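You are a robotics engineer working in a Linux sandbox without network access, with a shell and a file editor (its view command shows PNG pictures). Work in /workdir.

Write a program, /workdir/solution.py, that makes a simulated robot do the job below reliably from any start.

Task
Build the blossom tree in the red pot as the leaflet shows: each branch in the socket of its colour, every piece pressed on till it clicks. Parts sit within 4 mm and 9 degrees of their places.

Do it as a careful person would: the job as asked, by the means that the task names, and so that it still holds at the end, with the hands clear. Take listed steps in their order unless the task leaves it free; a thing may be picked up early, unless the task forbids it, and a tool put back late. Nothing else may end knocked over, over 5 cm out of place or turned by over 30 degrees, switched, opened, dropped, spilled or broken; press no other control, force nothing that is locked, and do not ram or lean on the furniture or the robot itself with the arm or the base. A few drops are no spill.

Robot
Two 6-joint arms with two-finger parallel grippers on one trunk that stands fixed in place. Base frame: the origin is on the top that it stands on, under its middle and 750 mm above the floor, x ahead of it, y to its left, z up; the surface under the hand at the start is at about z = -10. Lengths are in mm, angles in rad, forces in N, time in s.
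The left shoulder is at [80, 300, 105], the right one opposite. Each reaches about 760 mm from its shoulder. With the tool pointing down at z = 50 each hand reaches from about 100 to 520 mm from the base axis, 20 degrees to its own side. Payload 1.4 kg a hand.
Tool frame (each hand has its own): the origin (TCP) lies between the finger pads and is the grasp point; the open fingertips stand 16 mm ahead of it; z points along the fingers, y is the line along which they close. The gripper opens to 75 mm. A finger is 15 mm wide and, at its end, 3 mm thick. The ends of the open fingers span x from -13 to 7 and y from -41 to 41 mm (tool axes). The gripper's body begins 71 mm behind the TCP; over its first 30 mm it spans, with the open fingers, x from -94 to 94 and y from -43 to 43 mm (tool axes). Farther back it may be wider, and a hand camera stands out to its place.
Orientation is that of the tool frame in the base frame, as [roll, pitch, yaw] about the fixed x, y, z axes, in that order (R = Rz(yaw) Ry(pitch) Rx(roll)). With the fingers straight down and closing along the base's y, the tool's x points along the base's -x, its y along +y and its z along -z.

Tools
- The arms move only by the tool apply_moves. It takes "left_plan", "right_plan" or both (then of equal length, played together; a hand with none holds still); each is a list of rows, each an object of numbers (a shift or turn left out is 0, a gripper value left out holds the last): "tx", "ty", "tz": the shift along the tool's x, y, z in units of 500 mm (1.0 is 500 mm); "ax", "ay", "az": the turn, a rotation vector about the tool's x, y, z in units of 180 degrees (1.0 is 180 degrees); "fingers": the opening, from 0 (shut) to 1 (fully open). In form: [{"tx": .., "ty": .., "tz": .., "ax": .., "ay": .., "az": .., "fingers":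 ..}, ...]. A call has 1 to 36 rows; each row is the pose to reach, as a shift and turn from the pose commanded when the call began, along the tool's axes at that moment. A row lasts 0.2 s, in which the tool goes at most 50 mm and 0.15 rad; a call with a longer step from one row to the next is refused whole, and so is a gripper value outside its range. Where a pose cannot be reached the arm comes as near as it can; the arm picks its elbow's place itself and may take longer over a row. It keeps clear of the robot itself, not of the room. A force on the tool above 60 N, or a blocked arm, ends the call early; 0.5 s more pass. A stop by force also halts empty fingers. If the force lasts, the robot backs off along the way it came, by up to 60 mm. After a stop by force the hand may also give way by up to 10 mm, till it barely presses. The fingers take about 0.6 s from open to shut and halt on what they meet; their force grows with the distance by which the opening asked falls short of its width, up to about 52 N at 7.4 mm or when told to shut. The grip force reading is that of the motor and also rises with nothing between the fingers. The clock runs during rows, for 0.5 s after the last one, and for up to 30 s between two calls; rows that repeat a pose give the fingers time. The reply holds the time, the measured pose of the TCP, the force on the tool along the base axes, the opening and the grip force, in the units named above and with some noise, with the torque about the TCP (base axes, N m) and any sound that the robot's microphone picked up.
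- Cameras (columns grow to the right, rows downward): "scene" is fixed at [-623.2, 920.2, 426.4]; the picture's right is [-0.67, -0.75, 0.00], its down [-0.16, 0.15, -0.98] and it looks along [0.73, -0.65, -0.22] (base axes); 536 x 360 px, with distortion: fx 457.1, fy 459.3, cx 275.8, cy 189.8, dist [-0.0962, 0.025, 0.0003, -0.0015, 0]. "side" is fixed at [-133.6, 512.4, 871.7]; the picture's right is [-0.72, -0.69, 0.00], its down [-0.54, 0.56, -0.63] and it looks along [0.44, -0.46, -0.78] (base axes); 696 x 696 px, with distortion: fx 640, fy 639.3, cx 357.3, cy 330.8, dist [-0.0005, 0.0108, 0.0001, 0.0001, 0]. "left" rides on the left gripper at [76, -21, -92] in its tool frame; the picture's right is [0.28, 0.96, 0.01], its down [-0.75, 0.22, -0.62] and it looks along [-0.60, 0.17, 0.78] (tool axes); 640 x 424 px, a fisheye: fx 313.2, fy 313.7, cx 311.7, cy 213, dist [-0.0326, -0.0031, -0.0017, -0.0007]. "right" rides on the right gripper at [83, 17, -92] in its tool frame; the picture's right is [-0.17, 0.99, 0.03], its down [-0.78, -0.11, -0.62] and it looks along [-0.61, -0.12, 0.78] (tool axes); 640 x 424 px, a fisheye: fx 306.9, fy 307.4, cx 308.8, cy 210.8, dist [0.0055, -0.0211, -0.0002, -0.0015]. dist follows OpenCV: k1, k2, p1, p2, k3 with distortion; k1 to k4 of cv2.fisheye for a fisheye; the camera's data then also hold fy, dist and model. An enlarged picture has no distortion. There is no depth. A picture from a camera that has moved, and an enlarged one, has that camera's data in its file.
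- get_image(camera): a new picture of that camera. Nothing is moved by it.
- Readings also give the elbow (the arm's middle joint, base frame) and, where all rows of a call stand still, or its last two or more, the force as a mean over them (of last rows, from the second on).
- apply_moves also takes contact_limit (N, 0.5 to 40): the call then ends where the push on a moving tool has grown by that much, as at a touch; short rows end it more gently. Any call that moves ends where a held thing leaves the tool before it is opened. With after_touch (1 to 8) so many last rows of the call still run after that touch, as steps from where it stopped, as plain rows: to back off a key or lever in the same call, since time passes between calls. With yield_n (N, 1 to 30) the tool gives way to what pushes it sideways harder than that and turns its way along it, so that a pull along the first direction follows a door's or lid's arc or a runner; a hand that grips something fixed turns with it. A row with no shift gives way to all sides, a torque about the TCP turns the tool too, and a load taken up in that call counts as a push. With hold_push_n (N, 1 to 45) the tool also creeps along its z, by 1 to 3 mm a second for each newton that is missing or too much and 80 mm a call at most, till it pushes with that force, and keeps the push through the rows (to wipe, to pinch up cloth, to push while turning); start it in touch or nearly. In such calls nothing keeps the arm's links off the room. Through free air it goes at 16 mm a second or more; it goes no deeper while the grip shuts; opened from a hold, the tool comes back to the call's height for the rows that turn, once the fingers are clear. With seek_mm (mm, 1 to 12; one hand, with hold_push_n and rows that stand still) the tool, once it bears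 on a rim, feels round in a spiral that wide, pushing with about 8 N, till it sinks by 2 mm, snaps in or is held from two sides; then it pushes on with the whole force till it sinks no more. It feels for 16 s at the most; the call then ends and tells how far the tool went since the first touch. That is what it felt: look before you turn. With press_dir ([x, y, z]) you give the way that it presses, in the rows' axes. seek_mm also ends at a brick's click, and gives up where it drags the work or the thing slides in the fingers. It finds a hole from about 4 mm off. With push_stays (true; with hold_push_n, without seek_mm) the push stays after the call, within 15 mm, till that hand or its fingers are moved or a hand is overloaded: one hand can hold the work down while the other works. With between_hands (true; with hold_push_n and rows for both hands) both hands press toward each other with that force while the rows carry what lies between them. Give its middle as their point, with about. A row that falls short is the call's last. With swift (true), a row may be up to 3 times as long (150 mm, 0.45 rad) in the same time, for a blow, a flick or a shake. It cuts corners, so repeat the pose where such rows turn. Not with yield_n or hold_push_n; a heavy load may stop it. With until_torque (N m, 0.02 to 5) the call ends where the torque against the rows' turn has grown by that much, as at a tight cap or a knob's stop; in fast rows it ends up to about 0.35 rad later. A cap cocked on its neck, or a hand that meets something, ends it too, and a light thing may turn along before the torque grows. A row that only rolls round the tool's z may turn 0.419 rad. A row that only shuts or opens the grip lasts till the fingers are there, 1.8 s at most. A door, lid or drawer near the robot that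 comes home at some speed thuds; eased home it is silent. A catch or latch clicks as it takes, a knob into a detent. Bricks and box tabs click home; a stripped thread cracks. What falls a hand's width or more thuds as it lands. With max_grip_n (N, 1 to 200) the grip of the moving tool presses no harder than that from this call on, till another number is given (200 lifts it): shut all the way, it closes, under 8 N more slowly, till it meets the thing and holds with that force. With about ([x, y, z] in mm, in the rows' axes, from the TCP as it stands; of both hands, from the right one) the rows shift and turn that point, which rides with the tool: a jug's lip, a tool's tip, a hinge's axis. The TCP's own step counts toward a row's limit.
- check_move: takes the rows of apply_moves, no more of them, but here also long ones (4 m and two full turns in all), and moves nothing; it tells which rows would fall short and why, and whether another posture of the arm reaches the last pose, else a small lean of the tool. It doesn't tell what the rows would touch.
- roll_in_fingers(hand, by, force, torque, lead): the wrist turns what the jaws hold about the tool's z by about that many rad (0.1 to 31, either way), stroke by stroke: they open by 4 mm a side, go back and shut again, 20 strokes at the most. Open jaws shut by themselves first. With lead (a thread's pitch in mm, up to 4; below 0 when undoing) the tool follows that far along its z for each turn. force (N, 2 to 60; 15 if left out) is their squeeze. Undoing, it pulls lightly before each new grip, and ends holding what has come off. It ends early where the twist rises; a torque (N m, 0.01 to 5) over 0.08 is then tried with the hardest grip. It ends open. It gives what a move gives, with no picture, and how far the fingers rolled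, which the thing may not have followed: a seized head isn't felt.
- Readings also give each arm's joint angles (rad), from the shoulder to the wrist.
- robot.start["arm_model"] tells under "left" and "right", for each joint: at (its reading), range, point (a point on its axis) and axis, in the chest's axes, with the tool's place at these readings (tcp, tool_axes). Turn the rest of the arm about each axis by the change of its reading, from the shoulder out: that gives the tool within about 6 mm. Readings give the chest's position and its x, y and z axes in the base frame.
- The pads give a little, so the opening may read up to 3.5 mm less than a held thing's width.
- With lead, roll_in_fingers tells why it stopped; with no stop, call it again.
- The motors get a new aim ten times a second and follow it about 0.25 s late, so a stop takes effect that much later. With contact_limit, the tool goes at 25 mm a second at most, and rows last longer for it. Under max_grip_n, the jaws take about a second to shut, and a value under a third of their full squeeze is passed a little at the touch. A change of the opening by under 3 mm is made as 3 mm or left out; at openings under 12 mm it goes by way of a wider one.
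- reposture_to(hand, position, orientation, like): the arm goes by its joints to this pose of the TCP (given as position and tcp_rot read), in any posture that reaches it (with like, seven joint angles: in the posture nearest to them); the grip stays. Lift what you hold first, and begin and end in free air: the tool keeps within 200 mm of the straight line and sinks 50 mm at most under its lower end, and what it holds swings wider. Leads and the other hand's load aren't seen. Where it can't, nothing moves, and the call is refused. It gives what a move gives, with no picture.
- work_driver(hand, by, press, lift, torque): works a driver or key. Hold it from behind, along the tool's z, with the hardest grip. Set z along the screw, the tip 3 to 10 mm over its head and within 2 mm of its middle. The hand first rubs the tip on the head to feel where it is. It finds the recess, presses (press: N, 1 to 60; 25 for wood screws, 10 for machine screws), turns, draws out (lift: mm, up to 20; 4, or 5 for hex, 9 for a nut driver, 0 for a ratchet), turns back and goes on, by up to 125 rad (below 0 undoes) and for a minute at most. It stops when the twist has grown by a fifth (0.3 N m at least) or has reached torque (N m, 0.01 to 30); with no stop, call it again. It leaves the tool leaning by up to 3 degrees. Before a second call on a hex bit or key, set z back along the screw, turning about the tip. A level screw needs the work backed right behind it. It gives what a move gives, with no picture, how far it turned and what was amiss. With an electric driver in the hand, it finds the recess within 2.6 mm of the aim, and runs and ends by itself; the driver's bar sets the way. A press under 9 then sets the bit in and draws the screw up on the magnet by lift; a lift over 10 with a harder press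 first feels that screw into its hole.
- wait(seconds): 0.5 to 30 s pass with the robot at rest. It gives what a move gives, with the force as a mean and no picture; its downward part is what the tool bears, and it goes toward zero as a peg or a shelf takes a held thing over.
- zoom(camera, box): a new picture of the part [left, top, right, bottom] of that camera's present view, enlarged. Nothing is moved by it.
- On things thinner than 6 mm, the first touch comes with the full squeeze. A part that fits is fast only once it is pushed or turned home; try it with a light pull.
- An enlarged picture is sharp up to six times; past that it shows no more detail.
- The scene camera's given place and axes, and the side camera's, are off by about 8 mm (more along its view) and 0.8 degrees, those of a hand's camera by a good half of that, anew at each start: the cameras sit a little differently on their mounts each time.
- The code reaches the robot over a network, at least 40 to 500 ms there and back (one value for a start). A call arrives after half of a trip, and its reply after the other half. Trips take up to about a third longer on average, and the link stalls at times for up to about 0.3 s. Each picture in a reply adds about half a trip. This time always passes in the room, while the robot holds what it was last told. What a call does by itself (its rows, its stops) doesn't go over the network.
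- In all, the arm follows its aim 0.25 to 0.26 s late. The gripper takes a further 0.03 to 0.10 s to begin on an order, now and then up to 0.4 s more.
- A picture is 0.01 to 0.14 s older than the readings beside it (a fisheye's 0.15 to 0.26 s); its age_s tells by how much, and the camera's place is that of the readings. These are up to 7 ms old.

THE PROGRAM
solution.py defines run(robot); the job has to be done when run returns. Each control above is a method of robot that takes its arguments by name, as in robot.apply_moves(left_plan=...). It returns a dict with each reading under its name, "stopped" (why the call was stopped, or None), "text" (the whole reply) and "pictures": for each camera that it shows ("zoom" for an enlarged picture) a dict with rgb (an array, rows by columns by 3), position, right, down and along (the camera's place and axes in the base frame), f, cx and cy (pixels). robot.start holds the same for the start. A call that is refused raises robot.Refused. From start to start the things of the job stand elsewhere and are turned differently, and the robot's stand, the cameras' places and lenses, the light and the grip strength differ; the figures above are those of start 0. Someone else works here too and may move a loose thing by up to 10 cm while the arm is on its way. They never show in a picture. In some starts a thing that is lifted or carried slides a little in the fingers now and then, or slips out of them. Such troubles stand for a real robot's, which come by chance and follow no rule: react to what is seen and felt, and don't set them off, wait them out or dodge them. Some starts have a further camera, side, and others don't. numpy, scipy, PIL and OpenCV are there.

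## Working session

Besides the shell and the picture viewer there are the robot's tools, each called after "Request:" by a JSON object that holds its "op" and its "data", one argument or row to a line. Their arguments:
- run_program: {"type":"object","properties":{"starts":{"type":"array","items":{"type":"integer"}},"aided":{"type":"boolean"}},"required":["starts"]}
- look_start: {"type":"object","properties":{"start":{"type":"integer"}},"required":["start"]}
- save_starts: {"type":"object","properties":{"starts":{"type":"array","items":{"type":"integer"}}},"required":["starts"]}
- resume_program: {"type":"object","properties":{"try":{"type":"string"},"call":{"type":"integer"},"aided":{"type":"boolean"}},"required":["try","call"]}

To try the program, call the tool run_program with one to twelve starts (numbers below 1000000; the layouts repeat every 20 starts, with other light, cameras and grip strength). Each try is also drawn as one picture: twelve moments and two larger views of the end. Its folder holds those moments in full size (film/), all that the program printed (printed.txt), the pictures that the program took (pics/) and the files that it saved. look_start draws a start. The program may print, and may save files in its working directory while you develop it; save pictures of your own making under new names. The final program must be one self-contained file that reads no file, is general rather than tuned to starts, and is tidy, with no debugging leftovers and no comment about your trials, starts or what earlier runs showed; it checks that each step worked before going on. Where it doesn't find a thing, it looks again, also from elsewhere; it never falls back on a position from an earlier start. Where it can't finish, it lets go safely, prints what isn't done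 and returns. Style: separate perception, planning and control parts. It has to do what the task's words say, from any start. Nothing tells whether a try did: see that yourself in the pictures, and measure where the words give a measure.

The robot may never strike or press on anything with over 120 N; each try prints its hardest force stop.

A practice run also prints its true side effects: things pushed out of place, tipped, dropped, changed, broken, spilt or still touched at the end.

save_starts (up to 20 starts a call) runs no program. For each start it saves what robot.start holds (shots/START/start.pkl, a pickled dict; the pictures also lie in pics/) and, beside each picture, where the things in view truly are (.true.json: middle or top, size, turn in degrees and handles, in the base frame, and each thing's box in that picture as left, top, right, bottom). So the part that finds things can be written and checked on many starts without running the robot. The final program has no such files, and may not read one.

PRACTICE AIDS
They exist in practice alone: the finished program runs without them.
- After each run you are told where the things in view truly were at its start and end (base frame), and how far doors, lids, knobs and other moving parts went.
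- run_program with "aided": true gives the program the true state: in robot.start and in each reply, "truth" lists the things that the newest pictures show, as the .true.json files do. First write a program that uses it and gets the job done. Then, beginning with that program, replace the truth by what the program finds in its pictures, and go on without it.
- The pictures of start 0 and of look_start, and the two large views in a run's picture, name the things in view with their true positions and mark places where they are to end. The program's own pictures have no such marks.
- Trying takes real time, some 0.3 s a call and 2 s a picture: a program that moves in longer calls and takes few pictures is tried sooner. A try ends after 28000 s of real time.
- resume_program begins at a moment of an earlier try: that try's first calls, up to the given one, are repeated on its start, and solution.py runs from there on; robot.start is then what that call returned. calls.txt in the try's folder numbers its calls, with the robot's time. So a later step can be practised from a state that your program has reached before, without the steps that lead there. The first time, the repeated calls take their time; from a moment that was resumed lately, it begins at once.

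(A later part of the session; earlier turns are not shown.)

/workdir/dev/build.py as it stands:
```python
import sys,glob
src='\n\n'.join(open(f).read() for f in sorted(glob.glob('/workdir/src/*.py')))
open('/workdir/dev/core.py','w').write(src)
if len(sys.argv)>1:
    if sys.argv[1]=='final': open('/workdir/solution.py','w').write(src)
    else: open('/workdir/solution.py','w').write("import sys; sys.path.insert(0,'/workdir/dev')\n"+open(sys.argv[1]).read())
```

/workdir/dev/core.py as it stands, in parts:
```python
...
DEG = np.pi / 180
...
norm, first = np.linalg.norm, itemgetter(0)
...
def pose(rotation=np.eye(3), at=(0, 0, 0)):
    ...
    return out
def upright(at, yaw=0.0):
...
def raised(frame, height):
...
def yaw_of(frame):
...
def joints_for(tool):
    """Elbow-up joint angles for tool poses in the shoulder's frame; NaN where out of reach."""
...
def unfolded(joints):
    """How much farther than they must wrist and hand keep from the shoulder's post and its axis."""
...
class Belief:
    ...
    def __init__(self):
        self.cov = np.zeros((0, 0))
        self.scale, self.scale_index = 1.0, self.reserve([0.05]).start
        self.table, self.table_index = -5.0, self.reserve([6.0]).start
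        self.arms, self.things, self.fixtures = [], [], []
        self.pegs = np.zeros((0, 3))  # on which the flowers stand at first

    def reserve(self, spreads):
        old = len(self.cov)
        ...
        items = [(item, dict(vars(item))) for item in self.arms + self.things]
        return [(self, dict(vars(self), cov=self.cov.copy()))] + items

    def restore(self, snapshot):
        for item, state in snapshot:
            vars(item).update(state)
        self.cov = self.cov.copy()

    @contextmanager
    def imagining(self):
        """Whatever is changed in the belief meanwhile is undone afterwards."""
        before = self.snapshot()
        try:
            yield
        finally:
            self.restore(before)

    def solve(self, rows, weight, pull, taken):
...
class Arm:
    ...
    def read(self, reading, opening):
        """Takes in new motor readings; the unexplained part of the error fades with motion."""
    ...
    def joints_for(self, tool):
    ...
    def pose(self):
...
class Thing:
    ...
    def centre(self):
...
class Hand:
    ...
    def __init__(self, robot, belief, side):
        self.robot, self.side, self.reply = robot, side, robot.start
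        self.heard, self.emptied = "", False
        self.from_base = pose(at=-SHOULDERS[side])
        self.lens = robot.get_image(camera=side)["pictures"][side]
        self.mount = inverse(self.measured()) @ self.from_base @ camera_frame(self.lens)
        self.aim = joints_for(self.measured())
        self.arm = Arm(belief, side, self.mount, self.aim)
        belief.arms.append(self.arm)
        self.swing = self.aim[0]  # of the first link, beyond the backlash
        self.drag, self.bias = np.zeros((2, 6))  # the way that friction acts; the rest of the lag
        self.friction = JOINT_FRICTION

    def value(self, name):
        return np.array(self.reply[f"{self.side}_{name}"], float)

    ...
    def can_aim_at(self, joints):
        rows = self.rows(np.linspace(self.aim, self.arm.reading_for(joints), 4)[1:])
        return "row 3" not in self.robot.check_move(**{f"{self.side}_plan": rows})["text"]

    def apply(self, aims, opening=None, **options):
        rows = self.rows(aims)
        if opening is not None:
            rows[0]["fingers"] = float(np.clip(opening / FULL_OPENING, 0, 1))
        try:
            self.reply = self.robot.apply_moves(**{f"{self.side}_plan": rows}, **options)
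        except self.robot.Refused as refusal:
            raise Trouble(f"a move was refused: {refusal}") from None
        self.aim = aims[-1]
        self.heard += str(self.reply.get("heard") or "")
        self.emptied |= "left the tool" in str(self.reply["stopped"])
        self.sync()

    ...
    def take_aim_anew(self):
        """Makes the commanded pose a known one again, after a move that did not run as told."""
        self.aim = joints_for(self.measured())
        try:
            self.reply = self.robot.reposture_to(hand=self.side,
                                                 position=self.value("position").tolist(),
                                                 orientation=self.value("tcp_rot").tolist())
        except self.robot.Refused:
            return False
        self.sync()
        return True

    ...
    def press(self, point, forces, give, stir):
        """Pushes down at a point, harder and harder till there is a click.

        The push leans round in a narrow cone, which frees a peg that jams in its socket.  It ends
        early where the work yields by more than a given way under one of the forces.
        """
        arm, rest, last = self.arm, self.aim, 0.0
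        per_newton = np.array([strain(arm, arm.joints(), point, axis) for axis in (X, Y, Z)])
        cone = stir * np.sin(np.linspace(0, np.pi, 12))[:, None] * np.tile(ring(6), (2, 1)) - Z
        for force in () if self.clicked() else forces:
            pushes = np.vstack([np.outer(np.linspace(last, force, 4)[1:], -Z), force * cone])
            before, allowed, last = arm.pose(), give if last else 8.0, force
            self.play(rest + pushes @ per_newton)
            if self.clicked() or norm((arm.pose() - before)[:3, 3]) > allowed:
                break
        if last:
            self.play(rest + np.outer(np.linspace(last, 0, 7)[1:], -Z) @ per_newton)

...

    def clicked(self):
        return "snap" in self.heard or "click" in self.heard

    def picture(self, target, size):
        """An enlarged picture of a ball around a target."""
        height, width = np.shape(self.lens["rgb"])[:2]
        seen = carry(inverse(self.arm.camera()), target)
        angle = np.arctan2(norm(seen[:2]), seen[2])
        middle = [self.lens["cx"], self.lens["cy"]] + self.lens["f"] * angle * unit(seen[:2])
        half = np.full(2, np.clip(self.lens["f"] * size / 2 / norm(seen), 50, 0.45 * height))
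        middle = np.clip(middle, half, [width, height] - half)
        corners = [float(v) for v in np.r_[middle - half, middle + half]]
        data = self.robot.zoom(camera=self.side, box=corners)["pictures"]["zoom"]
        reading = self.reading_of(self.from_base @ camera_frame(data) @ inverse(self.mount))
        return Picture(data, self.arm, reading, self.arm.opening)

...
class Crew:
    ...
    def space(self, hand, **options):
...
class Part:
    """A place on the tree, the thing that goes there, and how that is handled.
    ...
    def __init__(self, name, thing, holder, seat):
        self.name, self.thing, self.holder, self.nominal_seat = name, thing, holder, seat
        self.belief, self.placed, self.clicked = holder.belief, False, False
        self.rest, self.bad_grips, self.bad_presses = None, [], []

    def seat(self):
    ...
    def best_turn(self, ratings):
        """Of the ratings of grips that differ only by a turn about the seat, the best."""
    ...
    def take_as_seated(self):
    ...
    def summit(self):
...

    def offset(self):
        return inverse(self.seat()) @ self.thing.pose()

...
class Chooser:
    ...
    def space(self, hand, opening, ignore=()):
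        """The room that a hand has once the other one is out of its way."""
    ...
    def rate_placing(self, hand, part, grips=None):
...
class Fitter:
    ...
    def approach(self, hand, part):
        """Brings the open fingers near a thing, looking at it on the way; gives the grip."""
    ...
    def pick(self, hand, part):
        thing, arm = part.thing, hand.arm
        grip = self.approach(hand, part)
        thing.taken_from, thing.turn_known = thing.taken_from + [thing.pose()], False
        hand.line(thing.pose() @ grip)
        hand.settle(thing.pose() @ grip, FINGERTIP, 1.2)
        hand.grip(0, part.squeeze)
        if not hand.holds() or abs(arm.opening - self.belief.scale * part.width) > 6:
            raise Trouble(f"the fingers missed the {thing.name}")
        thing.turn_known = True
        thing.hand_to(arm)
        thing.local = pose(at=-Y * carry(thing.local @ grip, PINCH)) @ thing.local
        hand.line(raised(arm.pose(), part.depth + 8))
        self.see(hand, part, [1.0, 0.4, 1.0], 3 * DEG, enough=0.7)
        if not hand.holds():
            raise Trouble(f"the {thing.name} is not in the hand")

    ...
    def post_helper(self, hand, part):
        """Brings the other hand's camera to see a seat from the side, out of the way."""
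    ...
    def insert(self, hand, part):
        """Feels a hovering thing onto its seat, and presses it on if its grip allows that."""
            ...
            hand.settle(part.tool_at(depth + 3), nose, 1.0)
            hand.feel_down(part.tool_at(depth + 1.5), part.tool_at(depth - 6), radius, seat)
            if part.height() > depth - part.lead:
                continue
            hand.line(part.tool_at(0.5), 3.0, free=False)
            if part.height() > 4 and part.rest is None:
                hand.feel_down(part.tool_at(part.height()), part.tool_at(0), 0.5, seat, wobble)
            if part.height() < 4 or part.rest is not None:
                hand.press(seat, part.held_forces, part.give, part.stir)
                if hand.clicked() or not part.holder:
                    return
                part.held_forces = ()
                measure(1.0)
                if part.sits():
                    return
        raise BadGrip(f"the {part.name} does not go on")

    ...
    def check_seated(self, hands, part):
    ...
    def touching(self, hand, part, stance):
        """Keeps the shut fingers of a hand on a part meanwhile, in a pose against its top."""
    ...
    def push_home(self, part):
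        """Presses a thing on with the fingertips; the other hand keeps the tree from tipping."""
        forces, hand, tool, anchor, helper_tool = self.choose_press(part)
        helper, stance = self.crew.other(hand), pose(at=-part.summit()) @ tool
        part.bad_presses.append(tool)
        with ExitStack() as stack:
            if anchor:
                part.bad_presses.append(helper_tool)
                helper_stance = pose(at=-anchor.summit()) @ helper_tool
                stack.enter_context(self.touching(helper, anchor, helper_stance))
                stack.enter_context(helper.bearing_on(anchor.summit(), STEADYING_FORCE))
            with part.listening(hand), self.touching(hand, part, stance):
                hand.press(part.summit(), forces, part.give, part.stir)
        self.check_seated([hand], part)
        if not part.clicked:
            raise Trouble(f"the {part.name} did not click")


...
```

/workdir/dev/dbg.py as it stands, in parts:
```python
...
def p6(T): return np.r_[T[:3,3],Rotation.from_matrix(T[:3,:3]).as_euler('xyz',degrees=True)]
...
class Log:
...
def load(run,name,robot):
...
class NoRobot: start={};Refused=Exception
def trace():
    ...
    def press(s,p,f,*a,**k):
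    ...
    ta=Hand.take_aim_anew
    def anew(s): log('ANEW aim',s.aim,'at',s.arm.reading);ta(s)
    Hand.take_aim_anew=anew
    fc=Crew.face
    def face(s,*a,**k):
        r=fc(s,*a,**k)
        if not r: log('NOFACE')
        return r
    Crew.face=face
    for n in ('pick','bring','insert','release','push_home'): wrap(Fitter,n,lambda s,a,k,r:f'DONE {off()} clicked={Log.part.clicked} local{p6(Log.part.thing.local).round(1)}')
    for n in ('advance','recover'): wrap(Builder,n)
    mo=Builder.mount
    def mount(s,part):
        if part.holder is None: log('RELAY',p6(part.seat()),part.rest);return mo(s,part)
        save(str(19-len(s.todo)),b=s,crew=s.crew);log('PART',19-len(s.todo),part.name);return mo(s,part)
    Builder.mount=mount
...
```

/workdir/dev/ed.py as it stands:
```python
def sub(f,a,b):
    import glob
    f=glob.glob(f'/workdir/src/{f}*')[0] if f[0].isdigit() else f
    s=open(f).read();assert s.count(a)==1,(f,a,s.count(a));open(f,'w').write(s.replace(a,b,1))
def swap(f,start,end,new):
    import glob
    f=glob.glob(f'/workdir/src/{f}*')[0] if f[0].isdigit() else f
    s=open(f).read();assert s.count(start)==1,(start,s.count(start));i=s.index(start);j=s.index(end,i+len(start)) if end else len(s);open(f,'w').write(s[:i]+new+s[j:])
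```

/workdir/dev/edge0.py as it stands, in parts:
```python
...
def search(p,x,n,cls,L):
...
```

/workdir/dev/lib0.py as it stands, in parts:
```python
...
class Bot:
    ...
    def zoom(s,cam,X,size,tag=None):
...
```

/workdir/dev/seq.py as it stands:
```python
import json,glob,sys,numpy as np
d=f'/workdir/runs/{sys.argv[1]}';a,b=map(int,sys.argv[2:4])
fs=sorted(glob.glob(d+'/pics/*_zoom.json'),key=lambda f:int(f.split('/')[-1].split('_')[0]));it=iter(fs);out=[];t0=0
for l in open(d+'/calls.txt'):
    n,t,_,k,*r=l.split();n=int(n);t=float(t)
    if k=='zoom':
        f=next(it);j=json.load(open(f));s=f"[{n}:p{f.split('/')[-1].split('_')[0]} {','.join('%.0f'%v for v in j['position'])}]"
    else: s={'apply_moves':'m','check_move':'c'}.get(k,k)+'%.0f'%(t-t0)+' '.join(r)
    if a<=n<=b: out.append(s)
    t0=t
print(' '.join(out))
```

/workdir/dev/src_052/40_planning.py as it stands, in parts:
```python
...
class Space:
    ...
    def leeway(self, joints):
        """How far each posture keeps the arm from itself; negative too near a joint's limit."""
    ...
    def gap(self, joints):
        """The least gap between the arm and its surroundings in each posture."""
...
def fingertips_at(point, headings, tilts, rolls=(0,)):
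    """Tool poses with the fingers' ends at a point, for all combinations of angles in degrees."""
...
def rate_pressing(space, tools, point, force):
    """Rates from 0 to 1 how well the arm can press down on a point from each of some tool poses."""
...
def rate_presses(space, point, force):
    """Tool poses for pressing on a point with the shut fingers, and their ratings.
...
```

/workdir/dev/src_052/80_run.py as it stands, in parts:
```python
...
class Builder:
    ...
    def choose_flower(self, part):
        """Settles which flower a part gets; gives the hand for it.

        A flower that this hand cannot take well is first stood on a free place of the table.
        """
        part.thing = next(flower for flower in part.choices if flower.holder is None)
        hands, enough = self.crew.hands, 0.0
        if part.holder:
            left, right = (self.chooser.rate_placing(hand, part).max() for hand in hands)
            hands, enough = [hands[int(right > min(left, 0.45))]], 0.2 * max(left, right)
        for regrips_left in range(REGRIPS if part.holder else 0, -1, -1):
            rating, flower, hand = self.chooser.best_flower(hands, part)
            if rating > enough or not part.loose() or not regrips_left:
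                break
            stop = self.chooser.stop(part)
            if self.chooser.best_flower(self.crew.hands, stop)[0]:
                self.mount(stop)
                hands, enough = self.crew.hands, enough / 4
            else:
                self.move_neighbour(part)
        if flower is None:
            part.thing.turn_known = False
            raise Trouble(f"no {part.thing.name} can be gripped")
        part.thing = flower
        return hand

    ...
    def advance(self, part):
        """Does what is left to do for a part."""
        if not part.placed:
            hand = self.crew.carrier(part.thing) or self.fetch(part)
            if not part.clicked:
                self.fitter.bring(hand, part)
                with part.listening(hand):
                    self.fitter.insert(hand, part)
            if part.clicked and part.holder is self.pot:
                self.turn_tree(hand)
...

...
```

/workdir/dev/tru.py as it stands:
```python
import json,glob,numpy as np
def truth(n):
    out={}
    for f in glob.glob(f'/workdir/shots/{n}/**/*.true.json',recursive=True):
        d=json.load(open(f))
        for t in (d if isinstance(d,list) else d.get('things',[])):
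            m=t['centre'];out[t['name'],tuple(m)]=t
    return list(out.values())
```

```bash
cd /workdir/dev; python3 build.py final; cat > q.py <<'E'
from ed import *
sub('30','''        self.pegs = np.zeros((0, 3))  # on which the flowers stand at first
''','''        self.pegs = np.zeros((0, 3))  # on which the flowers stand at first
        self.clicks = 0  # how many have been heard
''')
sub('50','''        self.heard, self.emptied = "", False
''','''        self.belief, self.emptied = belief, False
''')
sub('50','''    def value(self, name):''','''    def call(self, control, **arguments):
        """Uses one of the robot's controls, and listens for a click meanwhile."""
        reply = getattr(self.robot, control)(**arguments)
        self.belief.clicks += bool(re.search("snap|click", str(reply.get("heard"))))
        return reply

    def value(self, name):''')
sub('50','self.robot.check_move(**{f"{self.side}_plan": rows})','self.call("check_move", **{f"{self.side}_plan": rows})')
sub('50','self.robot.apply_moves(**{f"{self.side}_plan": rows}, **options)','self.call("apply_moves", **{f"{self.side}_plan": rows}, **options)')
sub('50','''        self.heard += str(self.reply.get("heard") or "")
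''','')
sub('50','''            self.reply = self.robot.reposture_to(hand=self.side,
                                                 position=self.value("position").tolist(),
                                                 orientation=self.value("tcp_rot").tolist())''','''            self.reply = self.call("reposture_to", hand=self.side,
                                   position=self.value("position").tolist(),
                                   orientation=self.value("tcp_rot").tolist())''')
sub('50','self.robot.zoom(camera=self.side, box=corners)','self.call("zoom", camera=self.side, box=corners)')
sub('50','''        arm, rest, last = self.arm, self.aim, 0.0
''','''        arm, rest, last, clicks = self.arm, self.aim, 0.0, self.belief.clicks
''')
sub('50','for force in () if self.clicked() else forces:','for force in forces:')
sub('50','if self.clicked() or norm(','if self.belief.clicks > clicks or norm(')
sub('50','''    def clicked(self):
        return "snap" in self.heard or "click" in self.heard

''','')
sub('70','''        self.belief, self.placed, self.clicked = holder.belief, False, False
''','''        self.belief, self.placed, self.earlier_clicks = holder.belief, False, np.inf
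''')
swap('70','''    @contextmanager
    def listening(self, hand):''','    def offset(self):','''    def clicked(self):
        """Whether there was a click since the thing was brought to its seat."""
        return self.belief.clicks > self.earlier_clicks

''')
sub('70','''        thing, arm = part.thing, hand.arm
        grip = self.approach(hand, part)
''','''        thing, arm, part.earlier_clicks = part.thing, hand.arm, np.inf
        grip = self.approach(hand, part)
''')
sub('70','''        if part.holder:
            self.post_helper(hand, part)
''','''        if part.holder:
            self.post_helper(hand, part)
            part.earlier_clicks = self.belief.clicks
''')
sub('70','''                hand.press(seat, part.held_forces, part.give, part.stir)
                if hand.clicked() or not part.holder:''','''                if not part.clicked():
                    hand.press(seat, part.held_forces, part.give, part.stir)
                if part.clicked() or not part.holder:''')
sub('70','with part.listening(hand), self.touching(hand, part, stance):','with self.touching(hand, part, stance):')
sub('70','''                hand.press(part.summit(), forces, part.give, part.stir)
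        self.check_seated([hand], part)
        if not part.clicked:''','''                if not part.clicked():
                    hand.press(part.summit(), forces, part.give, part.stir)
        self.check_seated([hand], part)
        if not part.clicked():''')
sub('80','''                with part.listening(hand):
                    self.fitter.insert(hand, part)
''','''                self.fitter.insert(hand, part)
''')
import re
f='/workdir/src/80_run.py';s=open(f).read();open(f,'w').write(re.sub(r'part\.clicked\b(?!\()','part.clicked()',s))
sub('/workdir/dev/dbg.py','clicked={Log.part.clicked}','clicked={Log.part.clicked()}')
sub('/workdir/dev/dbg.py',"s.arm.reading);ta(s)","s.arm.reading);return ta(s)")
E
python3 q.py; grep -n "clicked\|heard" ../src/*.py mock.py fake.py | cut -c1-150; python3 seq.py 052_start777795 375 450 | sed 's/ m[0-9]*//g'
```

```text
../src/30_perception.py:16:        self.clicks = 0  # how many have been heard
../src/50_control.py:46:        self.belief.clicks += bool(re.search("snap|click", str(reply.get("heard"))))
../src/70_fitting.py:97:    def clicked(self):
../src/70_fitting.py:523:                if not part.clicked():
../src/70_fitting.py:525:                if part.clicked() or not part.holder:
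../src/70_fitting.py:612:                if not part.clicked():
../src/70_fitting.py:615:        if not part.clicked():
../src/80_run.py:120:            if not part.clicked():
../src/80_run.py:123:            if part.clicked() and part.holder is self.pot:
../src/80_run.py:126:        if part.holder and not part.clicked():
../src/80_run.py:149:        if part.clicked() and not part.placed:
../src/80_run.py:158:        if part.holder and part.placed and not part.clicked() and not self.fitter.is_seated(part):
mock.py:12:    Hand.holds=lambda s:True;Hand.send=send;Hand.picture=lambda *a:None;Hand.can_aim_at=lambda *a:True;Hand.press=lambda s,p,f,*a:setattr(s
[375:p421 277,-207,96] [378:p424 141,-4,209] [379:p425 118,275,248] [381:p427 135,-0,200] [382:p428 118,275,247] [391:p438 136,0,187] [392:p439 118,275,247] [394:p441 132,3,193] [395:p442 118,275,247] [399:p446 129,4,194] [400:p447 118,275,247] [404:p451 129,10,183] [405:p452 118,275,247] [408:p455 123,-1,220] [409:p456 118,275,247] [412:p459 295,-47,238] [415:p463 137,255,233] [418:p466 212,-144,231] [421:p469 124,-173,266] [423:p471 179,-219,265] [425:p473 203,-303,266] [427:p475 175,-505,280] [429:p477 238,-146,278] [431:p479 129,-37,288] [432:p480 129,-37,288] [435:p484 147,192,270] [437:p486 188,250,270] [439:p488 191,344,269] [441:p490 181,512,286] [443:p492 315,240,288] [445:p494 137,50,291] [448:p497 148,-189,267] [450:p499 192,-246,265]
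```

```bash
cd /workdir/runs/052_start777795/pics; rm -f /workdir/view/a.png; python3 /workdir/dev/seq.py 052_start777795 381 412 | sed 's/ [-0-9]*,[-0-9,]*\]/]/g'; python3 /workdir/dev/m.py a 4 330 427_zoom.png 428_zoom.png 438_zoom.png 439_zoom.png 441_zoom.png 442_zoom.png 446_zoom.png 447_zoom.png 451_zoom.png 452_zoom.png 455_zoom.png 456_zoom.png
```

```text
[381:p427] [382:p428] m2 m1 m1 m7 m1 m4 m4 m2 [391:p438] [392:p439] m3 [394:p441] [395:p442] m2 m7 m1 [399:p446] [400:p447] m2 m7 m1 [404:p451] [405:p452] m2 m2 [408:p455] [409:p456] m5 m4 [412:p459]
```

View /workdir/view/a.png

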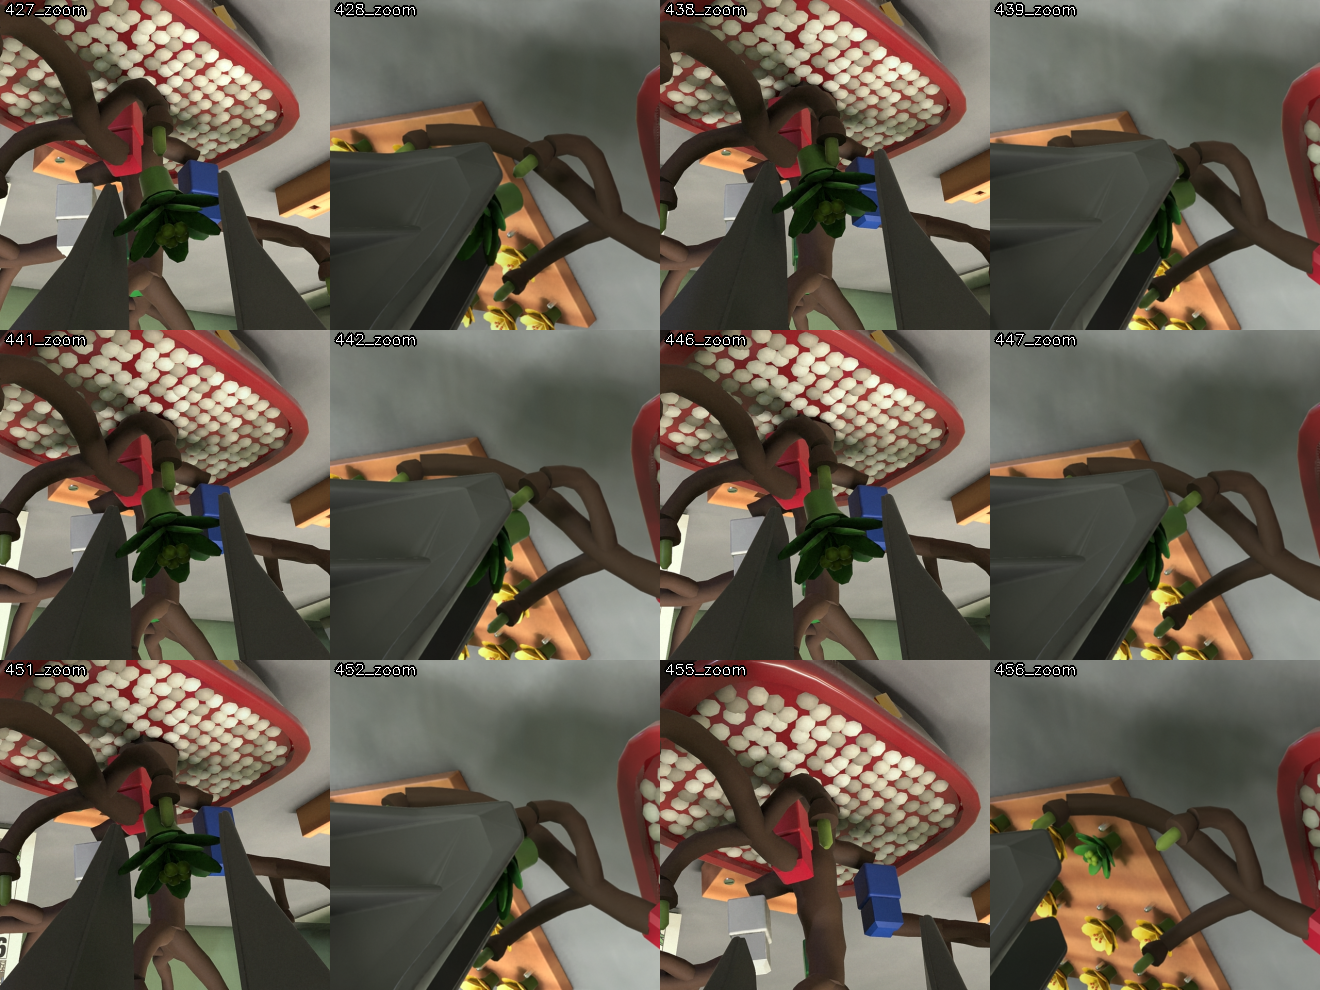

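```bash
cd /workdir/dev; cat mock.py | cut -c1-330; grep -h "ease\|turn_tree" ../runs/044_start57/log.txt ../runs/04*_start37/log.txt 2>/dev/null | cut -c1-100
```

```text
from dbg import *
from tru import truth
import sys,io,contextlib,traceback
def job(n):
    st=world(n);crew=st['crew'];B=crew.belief;rng=np.random.default_rng(n);ev=[];t0=time.time();rows=[0]
    B.things=[t for t in B.things if t.name not in PETALS];B.pegs=np.zeros((0,3))
    for t in B.things: t.taken_from=[];t.turn_known=False
    def send(s,aims,opening,options):
        s.aim=aims[-1];op=s.arm.opening;rows[0]+=len(aims)+4
        if opening is not None: op=opening if opening or 'max_grip_n' not in options else b.todo[0].width
        s.arm.read(s.aim-s.bias-s.drag*s.friction,op)
    Hand.holds=lambda s:True;Hand.send=send;Hand.picture=lambda *a:None;Hand.can_aim_at=lambda *a:True;Hand.press=lambda s,p,f,*a:setattr(s,"heard","snap"*(bool(f) and not (os.environ.get("HARD") and f[0]==4)))
    core.observe=lambda B,p,o:{x:.9 for x in o}
    def loc(B,p,t,g,*a,**k): t.move_to(g[rng.integers(min(6,len(g)))]);return .9
    core.locate=loc
    class C(Crew):
        def __new__(c,r): return crew
    core.Crew=C;b=Builder(None);core.Crew=Crew
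    b.survey.find_wood=lambda:(st['pot'],st['trunk'],st['br'])
    T=truth(n-20);P=[np.array(t['centre']) for t in T if t['name'].split()[-1] in PETALS]
    from scipy.spatial import Delaunay
    lo,hi=np.min(P,0)-12,np.max(P,0)+12
    for k in range(100000):
        if len(P)==14: break
        p=rng.uniform(lo,hi)
        if norm((P-p)[:,:2],axis=1).min()>46 and norm(p[:2]-[60,-300])>115: P.append(p)
    def ff(fl):
        for f,i in zip(fl,rng.permutation(14)): f.stand(upright(P[i]),BOARD_HEIGHT)
        B.pegs=np.array([f.pose()[:3,3] for f in fl])
        if os.environ.get('TOP'):
            f=fl[rng.integers(14)];f.local=raised(f.local@pose(about(Z,rng.uniform(0,7))@about(Y,int(os.environ['TOP'])*DEG)),{56:3.7,180:22}[int(os.environ['TOP'])]);f.turn_known=True
    b.survey.find_flowers=lambda f:ff(f) or []
    fc=crew.face
    def face(*a,**k):
        r=fc(*a,**k)
        if not r:
            ev.append('')
            if 0:
                h,t,d=a;sp=crew.space(h);V=lambda d,**k:len(list(__import__('itertools').islice(viewpoints(sp,t,d,14,rng,**k),50)))
                ev.append(f'({V(d)},{V(d,spare=130)},{V((280,380))},{V((280,380),spare=130)})')
        return r
    crew.face=face
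    pp=core.plan_path;from collections import Counter;cnt=Counter()
    def plan_path(sp,a,b,gap,*r):
        p=pp(sp,a,b,gap,*r)
        if p: cnt[gap,len(p)>2]+=1
        return p
    core.plan_path=plan_path
    sd=b.fitter.choose_press
    def choose_press(p):
        R=sd(p);r=R[1:]
        if p.anchors: ev.append(f'({r[0].side[0]}{r[2].name[0].upper() if r[2] else "-"}{min(9,b.chooser.steadying(r[0],r[1],p)[0]*10):.0f})')
        return R
    b.fitter.choose_press=choose_press
    bf=b.chooser.best_flower
    def best_flower(h,p):
        r=bf(h,p)
        if os.environ.get('V') and (r[0]<.2 or not p.holder): ev.append(f'<{len(h)}{"s" if not p.holder else ""} {r[0]:.2g}>')
        return r
    b.chooser.best_flower=best_flower
    pk=b.fitter.pick
    def pick(h,p): ev.append(f'*{lean_of(p.thing.pose())/DEG:.0f}'*int(lean_of(p.thing.pose())>.05));ev.append(h.side[0] if p.holder else f'>{p.seat()[:2,3]}');pk(h,p)
    b.fitter.pick=pick
    def mount(p):
        try: b.advance(p)
        except Trouble as t: ev.append(f'[{p.name}: {t} @{traceback.extract_tb(t.__traceback__)[-2].name}]');raise
    b.mount=mount
    y0=yaw_of(st['pot'].pose())
    try: b.take_stock();b.build();b.leave()
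    except Trouble as t: ev.append('FAIL');pickle.dump((B,b.todo[0],[h.arm for h in crew.hands]),open(f'/tmp/mock{n}.pkl','wb'))
    return f'{n} turn{(yaw_of(st["pot"].pose())-y0)/DEG:.0f} '+''.join(ev)+f' {time.time()-t0:.0f}s robot {rows[0]*.2:.0f}s'
if __name__=='__main__':
    from multiprocessing import Pool
    for s in Pool(2,maxtasksperchild=1).imap(job,[int(a) for a in sys.argv[1:]] or range(20,40)): print(s,flush=True)
[93 176s 306] ease 0.00
[93 176s 367] ease 0.00
[93 176s 405] ease 1.59
[96 214s 432] turn_tree [235.16 171.96  35.88   0.     0.    -7.11]
[100 217s 435] release DONE off[ 0.3  0.4  0.1  0.1 -0.1 -0.1] clicked=True local[ 0.3  0.4  0.1  0.
[123 266s 480] release DONE off[ 1.  -0.1  1.7 -1.2  2.5  0.7] clicked=False local[-12.5  28.5  47.9
[169 364s 576] release DONE off[ 0.5 -0.   1.7 -0.4 -0.3 -0.1] clicked=False local[ -15.3  -26.5   3
[208 451s 654] release DONE off[ 0.2 -0.2  1.9 -0.4  3.1  1.7] clicked=False local[23.  19.5 73.3 -0
[249 545s 744] release DONE off[-0.2  0.2  1.6 -0.4 -0.2 -0.1] clicked=False local[ 21.5 -20.2  63.5
[291 647s 836] release DONE off[ 0.  -0.1 -0.  -0.3  0.4 -0.4] clicked=True local[ 49.4 -27.2  32.2 
[319 704s 888] release DONE off[-0.2 -0.3  1.3 -0.2  0.4 -0.6] clicked=False local[  48.2   26.3   4
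[363 806s 984] release DONE off[ 0.2  0.   1.1 -0.2 -0.3  0.5] clicked=False local[ 99.1   0.1  39.1
[418 936s 1123] release DONE off[ 0.  -0.1  0.   0.   0.1 -0.1] clicked=True local[  46.8  -27.1   3
[445 994s 1179] release DONE off[ 0.2 -0.2  1.2  0.3  0.1 -1.2] clicked=False local[ 46.1  25.8  45.
[486 1089s 1280] release DONE off[-0.1 -0.1  1.3  0.2 -0.   1. ] clicked=False local[94.2 -0.1 39.3 
[550 1227s 1420] release DONE off[ 0.2 -0.1  0.1 -0.3 -0.3 -0.8] clicked=True local[ 43.4 -27.1  32.
[578 1284s 1479] release DONE off[-0.2 -0.1  1.2 -0.3 -0.2 -1. ] clicked=False local[ 42.8  26.2  45
[636 1427s 1641] release DONE off[ 0.2  0.1  1.2  0.  -0.3 -1. ] clicked=False local[ 87.3   0.2  39
[692 1570s 1796] release DONE off[-0.1  0.2  0.1  0.   0.1 -0.2] clicked=True local[ 40.4 -27.1  32.
[722 1638s 1859] release DONE off[0.3 0.1 1.2 0.2 0.1 0.1] clicked=False local[40.1 26.4 45.2  0.2  
[765 1729s 1955] release DONE off[ 0.3  0.1  1.2  0.2 -0.1  0.5] clicked=False local[81.8  0.3 39.2 
[820 1859s 2091] release DONE off[ 0.3  0.2  1.4 -0.   0.1 -0.7] clicked=False local[ -4.7 -24.1 117
[869 1965s 2195] release DONE off[ 0.1 -0.1  1.3  0.2  0.2  0.1] clicked=False local[ -7.   23.7 128
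```

```bash
cd /workdir/dev; python3 - <<'E'
from ed import *
sub('/workdir/dev/mock.py','setattr(s,"heard","snap"*(bool(f) and not (os.environ.get("HARD") and f[0]==4)))','setattr(B,"clicks",B.clicks+(bool(f) and f[0]>1 and not (os.environ.get("HARD") and f[0]==4)));B.clicks=0')
E
python3 build.py; cat > q.py <<'E'
from dbg import *
b=load('044_start57','10',NoRobot)['b'];B=b.belief;B.clicks=0;B.pegs=np.array([f.pose()[:3,3] for f in load('044_start57','0',NoRobot)['b'].flowers])
p=b.todo[0];print(p.name,p6(b.pot.pose()),b.first_yaw/DEG,[t.centre() for t in B.things if t.name=='trunk'])
T=b.pot.local.copy()
for dx in (0,-4,4):
  for a in (0,5,8,10,13):
    b.pot.local=pose(at=dx*X)@T@upright((0,0,0),a*DEG)
    print(dx,round(yaw_of(b.pot.pose())/DEG),p.seat()[:3,3].round(),*[p.best_turn(b.chooser.rate_placing(h,p))[:7].round(3) for h in b.crew.hands])
E
python3 q.py; python3 seq.py 052_start997 82 102 | sed 's/ [-0-9]*,[-0-9,]*\]/]/g'
```

```text
blossom on the blue branch (tip) [238.05 172.19  35.93  -0.     0.15  -6.38] 13.670173266624642 [array([242.31, 172.23, 103.16])]
m6 m8 [84:p107] m3 [86:p110] m2 m2 m1 m2 [91:p115] m4 m4 [94:p119] [95:p120] m2 [97:p122] [98:p123] m2 m1 m7 m2Traceback (most recent call last):
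  File "/workdir/dev/q.py", line 8, in <module>
    print(dx,round(yaw_of(b.pot.pose())/DEG),p.seat()[:3,3].round(),*[p.best_turn(b.chooser.rate_placing(h,p))[:7].round(3) for h in b.crew.hands])
                                                                                  ~~~~~~~~~~~~~~~~~~~~~~^^^^^
  File "/workdir/dev/core.py", line 2130, in rate_placing
    space, tools = self.space(hand, part.opening), part.seat() @ part.as_placed(grips)
                                                                 ~~~~~~~~~~~~~~^^^^^^^
  File "/workdir/dev/core.py", line 1957, in as_placed
    return grips if self.rest is None else laid_down(self.thing, self.rest, grips)
                    ^^^^^^^^^
AttributeError: 'FlowerPart' object has no attribute 'rest'
```

```bash
cd /workdir/dev; sed -i 's/^T=b.pot.local.copy()/T=b.pot.local.copy();Part.rest=None/' q.py; python3 q.py; python3 seq.py 052_start997 102 112 | sed 's/ [-0-9]*,[-0-9,]*\]/]/g'; grep -h "turn_tree \|] ease" ../runs/046_start*/log.txt | sed 's/^\[[^]]*\] //' | awk '/ease/{printf "%s ",$2} /turn/{printf "| "}'
```

```text
blossom on the blue branch (tip) [238.05 172.19  35.93  -0.     0.15  -6.38] 13.670173266624642 [array([242.31, 172.23, 103.16])]
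0 -6 [200. 290. 121.] [0.   0.   0.   0.   0.52 0.   0.  ] [0. 0. 0. 0. 0. 0. 0.]
0 -1 [189. 286. 121.] [0.   0.   0.   0.   0.45 0.   0.  ] [0. 0. 0. 0. 0. 0. 0.]
0 2 [184. 284. 121.] [0.  0.  0.  0.  0.4 0.  0. ] [0. 0. 0. 0. 0. 0. 0.]
0 4 [180. 282. 121.] [0.   0.   0.   0.   0.47 0.   0.  ] [0. 0. 0. 0. 0. 0. 0.]
0 7 [174. 279. 121.] [0. 0. 0. 0. 0. 0. 0.] [0. 0. 0. 0. 0. 0. 0.]
-4 -6 [196. 290. 121.] [0.  0.  0.  0.  0.5 0.  0. ] [0. 0. 0. 0. 0. 0. 0.]
-4 -1 [185. 286. 121.] [0.   0.   0.   0.   0.43 0.   0.  ] [0. 0. 0. 0. 0. 0. 0.]
-4 2 [180. 284. 121.] [0. 0. 0. 0. 0. 0. 0.] [0. 0. 0. 0. 0. 0. 0.]
-4 4 [176. 282. 121.] [0. 0. 0. 0. 0. 0. 0.] [0. 0. 0. 0. 0. 0. 0.]
-4 7 [170. 279. 121.] [0. 0. 0. 0. 0. 0. 0.] [0. 0. 0. 0. 0. 0. 0.]
4 -6 [204. 290. 121.] [0.   0.   0.   0.   0.53 0.59 0.  ] [0. 0. 0. 0. 0. 0. 0.]
4 -1 [193. 286. 121.] [0.   0.   0.   0.   0.47 0.   0.  ] [0. 0. 0. 0. 0. 0. 0.]
4 2 [188. 284. 121.] [0.   0.   0.   0.   0.42 0.   0.  ] [0. 0. 0. 0. 0. 0. 0.]
4 4 [184. 282. 121.] [0.  0.  0.  0.  0.5 0.  0. ] [0. 0. 0. 0. 0. 0. 0.]
4 7 [178. 279. 121.] [0. 0. 0. 0. 0. 0. 0.] [0. 0. 0. 0. 0. 0. 0.]
m2 m4 m4 m2 m34 m4 m1 m1 m2 [111:p138] [112:p139]
1.96 | 0.21 1.16 | 1.16 | 1.47 | 2.14 | 2.07 | 1.14 | 0.00 0.00 0.57 0.00 0.00 | 0.60 1.84 | 2.13 | 1.82 | 1.20 | 
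```

```bash
cd /workdir/dev; sed -n '/^def rate_pressing/,/^def rate_tools/p' ../src/40_planning.py; grep -n "def fingertips_at" -A9 ../src/*.py | cut -d- -f3- ; grep -n "def unfolded" -A6 ../src/*.py | cut -d- -f3-; grep -n "^JOINT_LOW\|^JOINT_HIGH\|^JOINT_STIFF" ../src/*.py | cut -d: -f3; cat > q.py <<'E'
from dbg import *
b=load('044_start57','10',NoRobot)['b'];B=b.belief;B.clicks=0;B.pegs=np.zeros((0,3));Part.rest=None
p=b.todo[0];T=b.pot.local.copy();h=b.crew.left;arm=h.arm
for a in (10,14,22):
    b.pot.local=T@upright((0,0,0),a*DEG);print('yaw',yaw_of(b.pot.pose())/DEG)
    p.take_as_seated();sp=b.chooser.space(h,42)
    for tilt in (3,9,15,20,25,35,-9,-20):
        tools=p.seat()@fingertips_at(B.scale*16*Z,p.turns,[tilt])@pose(at=7*Z);q=arm.joints_for(tools)
        room=np.minimum(arm.room(q),arm.room(arm.joints_for(raised(tools,p.depth+6))));room=np.nan_to_num(room,nan=-9)
        le=np.nan_to_num(sp.leeway(np.nan_to_num(q)));i=np.argmax(np.minimum(room*50,le)+room)
        print(' ',tilt,q[i],'room %.2f lee %.1f unf %.1f press %.2f gap %.1f'%(room[i],le[i],unfolded(q[i:i+1]-arm.offset)[0],rate_pressing(sp,tools,p.seat()[:3,3],20)[i],sp.gap(q[i:i+1])[0]))
E
python3 q.py
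```

```text
def rate_pressing(space, tools, point, force):
    """Rates from 0 to 1 how well the arm can press down on a point from each of some tool poses."""
    joints = space.arm.joints_for(tools)
    past = strain(space.arm, joints, point, -force * Z)
    possible = space.arm.room(joints + past) > 0.002 * force
    possible[possible] = space.leeway((joints + past)[possible]) > 0
    return np.where(possible, np.exp(-(norm(past, axis=1) / 0.55) ** 2), 0)


def rate_tools(space, tools, rise, weights=1.0):
../src/40_planning.py:177:def fingertips_at(point, headings, tilts, rolls=(0,)):
    """Tool poses with the fingers' ends at a point, for all combinations of angles in degrees."""
    angles = np.meshgrid(headings, tilts, rolls, indexing="ij")
    return pose(tool_turn(*(a.ravel() * DEG for a in angles)), point) @ pose(at=-FINGERTIP)


def fingertips_on(point):
    """Tool poses in which the lowest corner of the shut fingers rests on a point."""
    tools = fingertips_at((0, 0, 0), range(0, 360, 10), range(-25, 41, 5), range(-24, 25, 6))
    corners = carry(tools, FINGERTIP + block([(3.8, 0.9, -1.8)]))
../src/10_robot.py:74:def unfolded(joints):
    """How much farther than they must wrist and hand keep from the shoulder's post and its axis."""
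    frames = links(np.nan_to_num(joints))
    balls = [(frames[3], [[265, 0, 324], [302, 0, 324], [339, 0, 324]], 143),
             (frames[5], [[395, 0, 324], [450, 0, 324], [505, 0, 324]], 131)]
    out = (carry(frames[3], JOINT_POINTS[4:5])[..., 0, :] * frames[0][..., :3, 0]).sum(-1) - 65
    for frame, points, radius in balls:
JOINT_LOW = np.array([-2.58, -1.535, -1.33, -1.535, -1.535, -2.059])
JOINT_HIGH = np.array([2.58, 2.059, 1.483, 1.535, 1.535, 2.059])
JOINT_STIFFNESS = np.array([80, 80, 80, 10, 10, 10]) * 1000.0  # N mm / rad
yaw 3.6190236882423097
  3 [-0.06 -0.45  0.5   1.49  0.02 -0.29] room 0.04 lee 11.9 unf 44.8 press 0.98 gap 5.9
  9 [-0.1  -0.55  0.54  1.45  0.05 -0.33] room 0.09 lee 13.0 unf 45.0 press 0.99 gap 5.9
  15 [-0.15 -0.64  0.58  1.41  0.1  -0.37] room 0.13 lee 13.1 unf 44.7 press 0.98 gap 6.0
  20 [-0.21 -0.72  0.61  1.38  0.15 -0.41] room 0.16 lee 12.0 unf 42.3 press 0.00 gap 6.0
  25 [-0.28 -0.8   0.64  1.36  0.21 -0.47] room 0.18 lee 12.2 unf 28.4 press 0.00 gap 6.0
  35 [-0.64 -0.82  0.67  1.45  0.54 -1.06] room 0.09 lee 16.9 unf 16.9 press 0.00 gap 5.5
  -9 [ 0.09 -0.29  0.45  1.57 -0.06 -0.4 ] room -0.04 lee -40.0 unf 39.1 press 0.91 gap 5.6
  -20 [ 0.61 -0.42  0.6   1.61 -0.26 -0.9 ] room -0.08 lee -40.0 unf 1.8 press 0.84 gap 5.7
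yaw 7.619037205986941
  3 [-0.08 -0.48  0.52  1.51  0.02 -0.38] room 0.03 lee 16.6 unf 36.9 press 0.98 gap 5.9
  9 [-0.13 -0.57  0.55  1.47  0.07 -0.43] room 0.06 lee 17.1 unf 37.1 press 0.99 gap 5.9
  15 [-0.2  -0.66  0.58  1.44  0.13 -0.49] room 0.10 lee 17.8 unf 36.9 press 0.00 gap 6.0
  20 [-0.28 -0.73  0.61  1.42  0.19 -0.55] room 0.12 lee 18.5 unf 36.3 press 0.00 gap 6.0
  25 [-0.38 -0.8   0.64  1.4   0.27 -0.63] room 0.14 lee 18.8 unf 24.1 press 0.00 gap 6.0
  35 [-0.67 -0.9   0.69  1.43  0.49 -0.88] room 0.12 lee 3.2 unf 3.2 press 0.00 gap 6.0
  -9 [-0.1  -0.28  0.45  1.58 -0.02 -0.14] room -0.05 lee -40.0 unf 38.1 press 0.91 gap 5.6
  -20 [ 0.53 -0.38  0.58  1.63 -0.24 -0.79] room -0.10 lee -40.0 unf 1.8 press 0.84 gap 5.6
yaw 15.619061452175572
  3 [-0.19 -0.52  0.54  1.53  0.02 -0.37] room 0.01 lee 6.5 unf 26.5 press 0.98 gap 5.5
  9 [-0.25 -0.61  0.56  1.5   0.07 -0.42] room 0.04 lee 7.0 unf 26.9 press 0.00 gap 5.5
  15 [-0.33 -0.7   0.59  1.47  0.12 -0.49] room 0.07 lee 7.8 unf 26.8 press 0.00 gap 5.5
  20 [-0.41 -0.77  0.62  1.45  0.19 -0.56] room 0.09 lee 8.6 unf 26.0 press 0.00 gap 5.5
  25 [-0.53 -0.84  0.64  1.45  0.27 -0.66] room 0.10 lee 9.4 unf 13.6 press 0.00 gap 5.5
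  35 [ 0.27 -0.9   0.68  1.53 -0.54  1.06] room 0.02 lee -3.0 unf -3.0 press 0.00 gap 6.1
  -9 [-0.33 -0.32  0.47  1.59  0.    0.02] room -0.06 lee -40.0 unf 28.2 press 0.00 gap 5.2
  -20 [-0.99 -0.35  0.56  1.65  0.2   0.64] room -0.12 lee -40.0 unf -1.6 press 0.83 gap -0.5
```

```bash
cd /workdir/dev; sed -n '/^def rate_presses/,/^def [a-z]*(/p' ../src/40_planning.py | head -16; cat > q.py <<'E'
from dbg import *
Part.rest=None
for run,turns in (('044_start57',(0,10,14,22)),('047_start71',(0,5,10))):
  b=load(run,'10',NoRobot)['b'];B=b.belief;B.clicks=0;B.pegs=np.zeros((0,3))
  p=b.todo[0];T=b.pot.local.copy()
  for a in turns:
    b.pot.local=T@upright((0,0,0),a*DEG);p.take_as_seated();out=[]
    for r in (8,20):
        p.reserve=r;out.append(p.best_turn(b.chooser.rate_placing(b.crew.left,p))[3:7])
    print(run[4:],'yaw %.0f'%(yaw_of(b.pot.pose())/DEG),*out,np.array([rate_presses(b.chooser.space(h,0),p.summit(),f)[1].max() for h in b.crew.hands for f in (40,28)]))
E
python3 q.py
```

```text
def rate_presses(space, point, force):
    """Tool poses for pressing on a point with the shut fingers, and their ratings.

    A pose that allows only a part of the force is rated low.
    """
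    tools = fingertips_on(point)
    weights = [share**4 * rate_pressing(space, tools, point, share * force)
               for share in (1, 0.8, 0.65, 0.5)]
    return tools, rate_tools(space, raised(tools, 8), 10, np.max(weights, 0))
start57 yaw -6 [0.   0.52 0.61 0.6 ] [0.   0.52 0.   0.  ] [0.26 0.65 0.   0.  ]
start57 yaw 4 [0.   0.48 0.6  0.37] [0.   0.47 0.   0.  ] [0.   0.11 0.   0.  ]
start57 yaw 8 [0.   0.   0.51 0.24] [0. 0. 0. 0.] [0.   0.04 0.   0.01]
start57 yaw 16 [0. 0. 0. 0.] [0. 0. 0. 0.] [0.   0.   0.06 0.13]
start71 yaw -5 [0.   0.   0.4  0.46] [0.   0.   0.38 0.  ] [0.04 0.23 0.07 0.17]
start71 yaw 0 [0.   0.   0.44 0.  ] [0. 0. 0. 0.] [0.   0.04 0.1  0.24]
start71 yaw 5 [0.   0.   0.   0.34] [0. 0. 0. 0.] [0.   0.   0.15 0.34]
```

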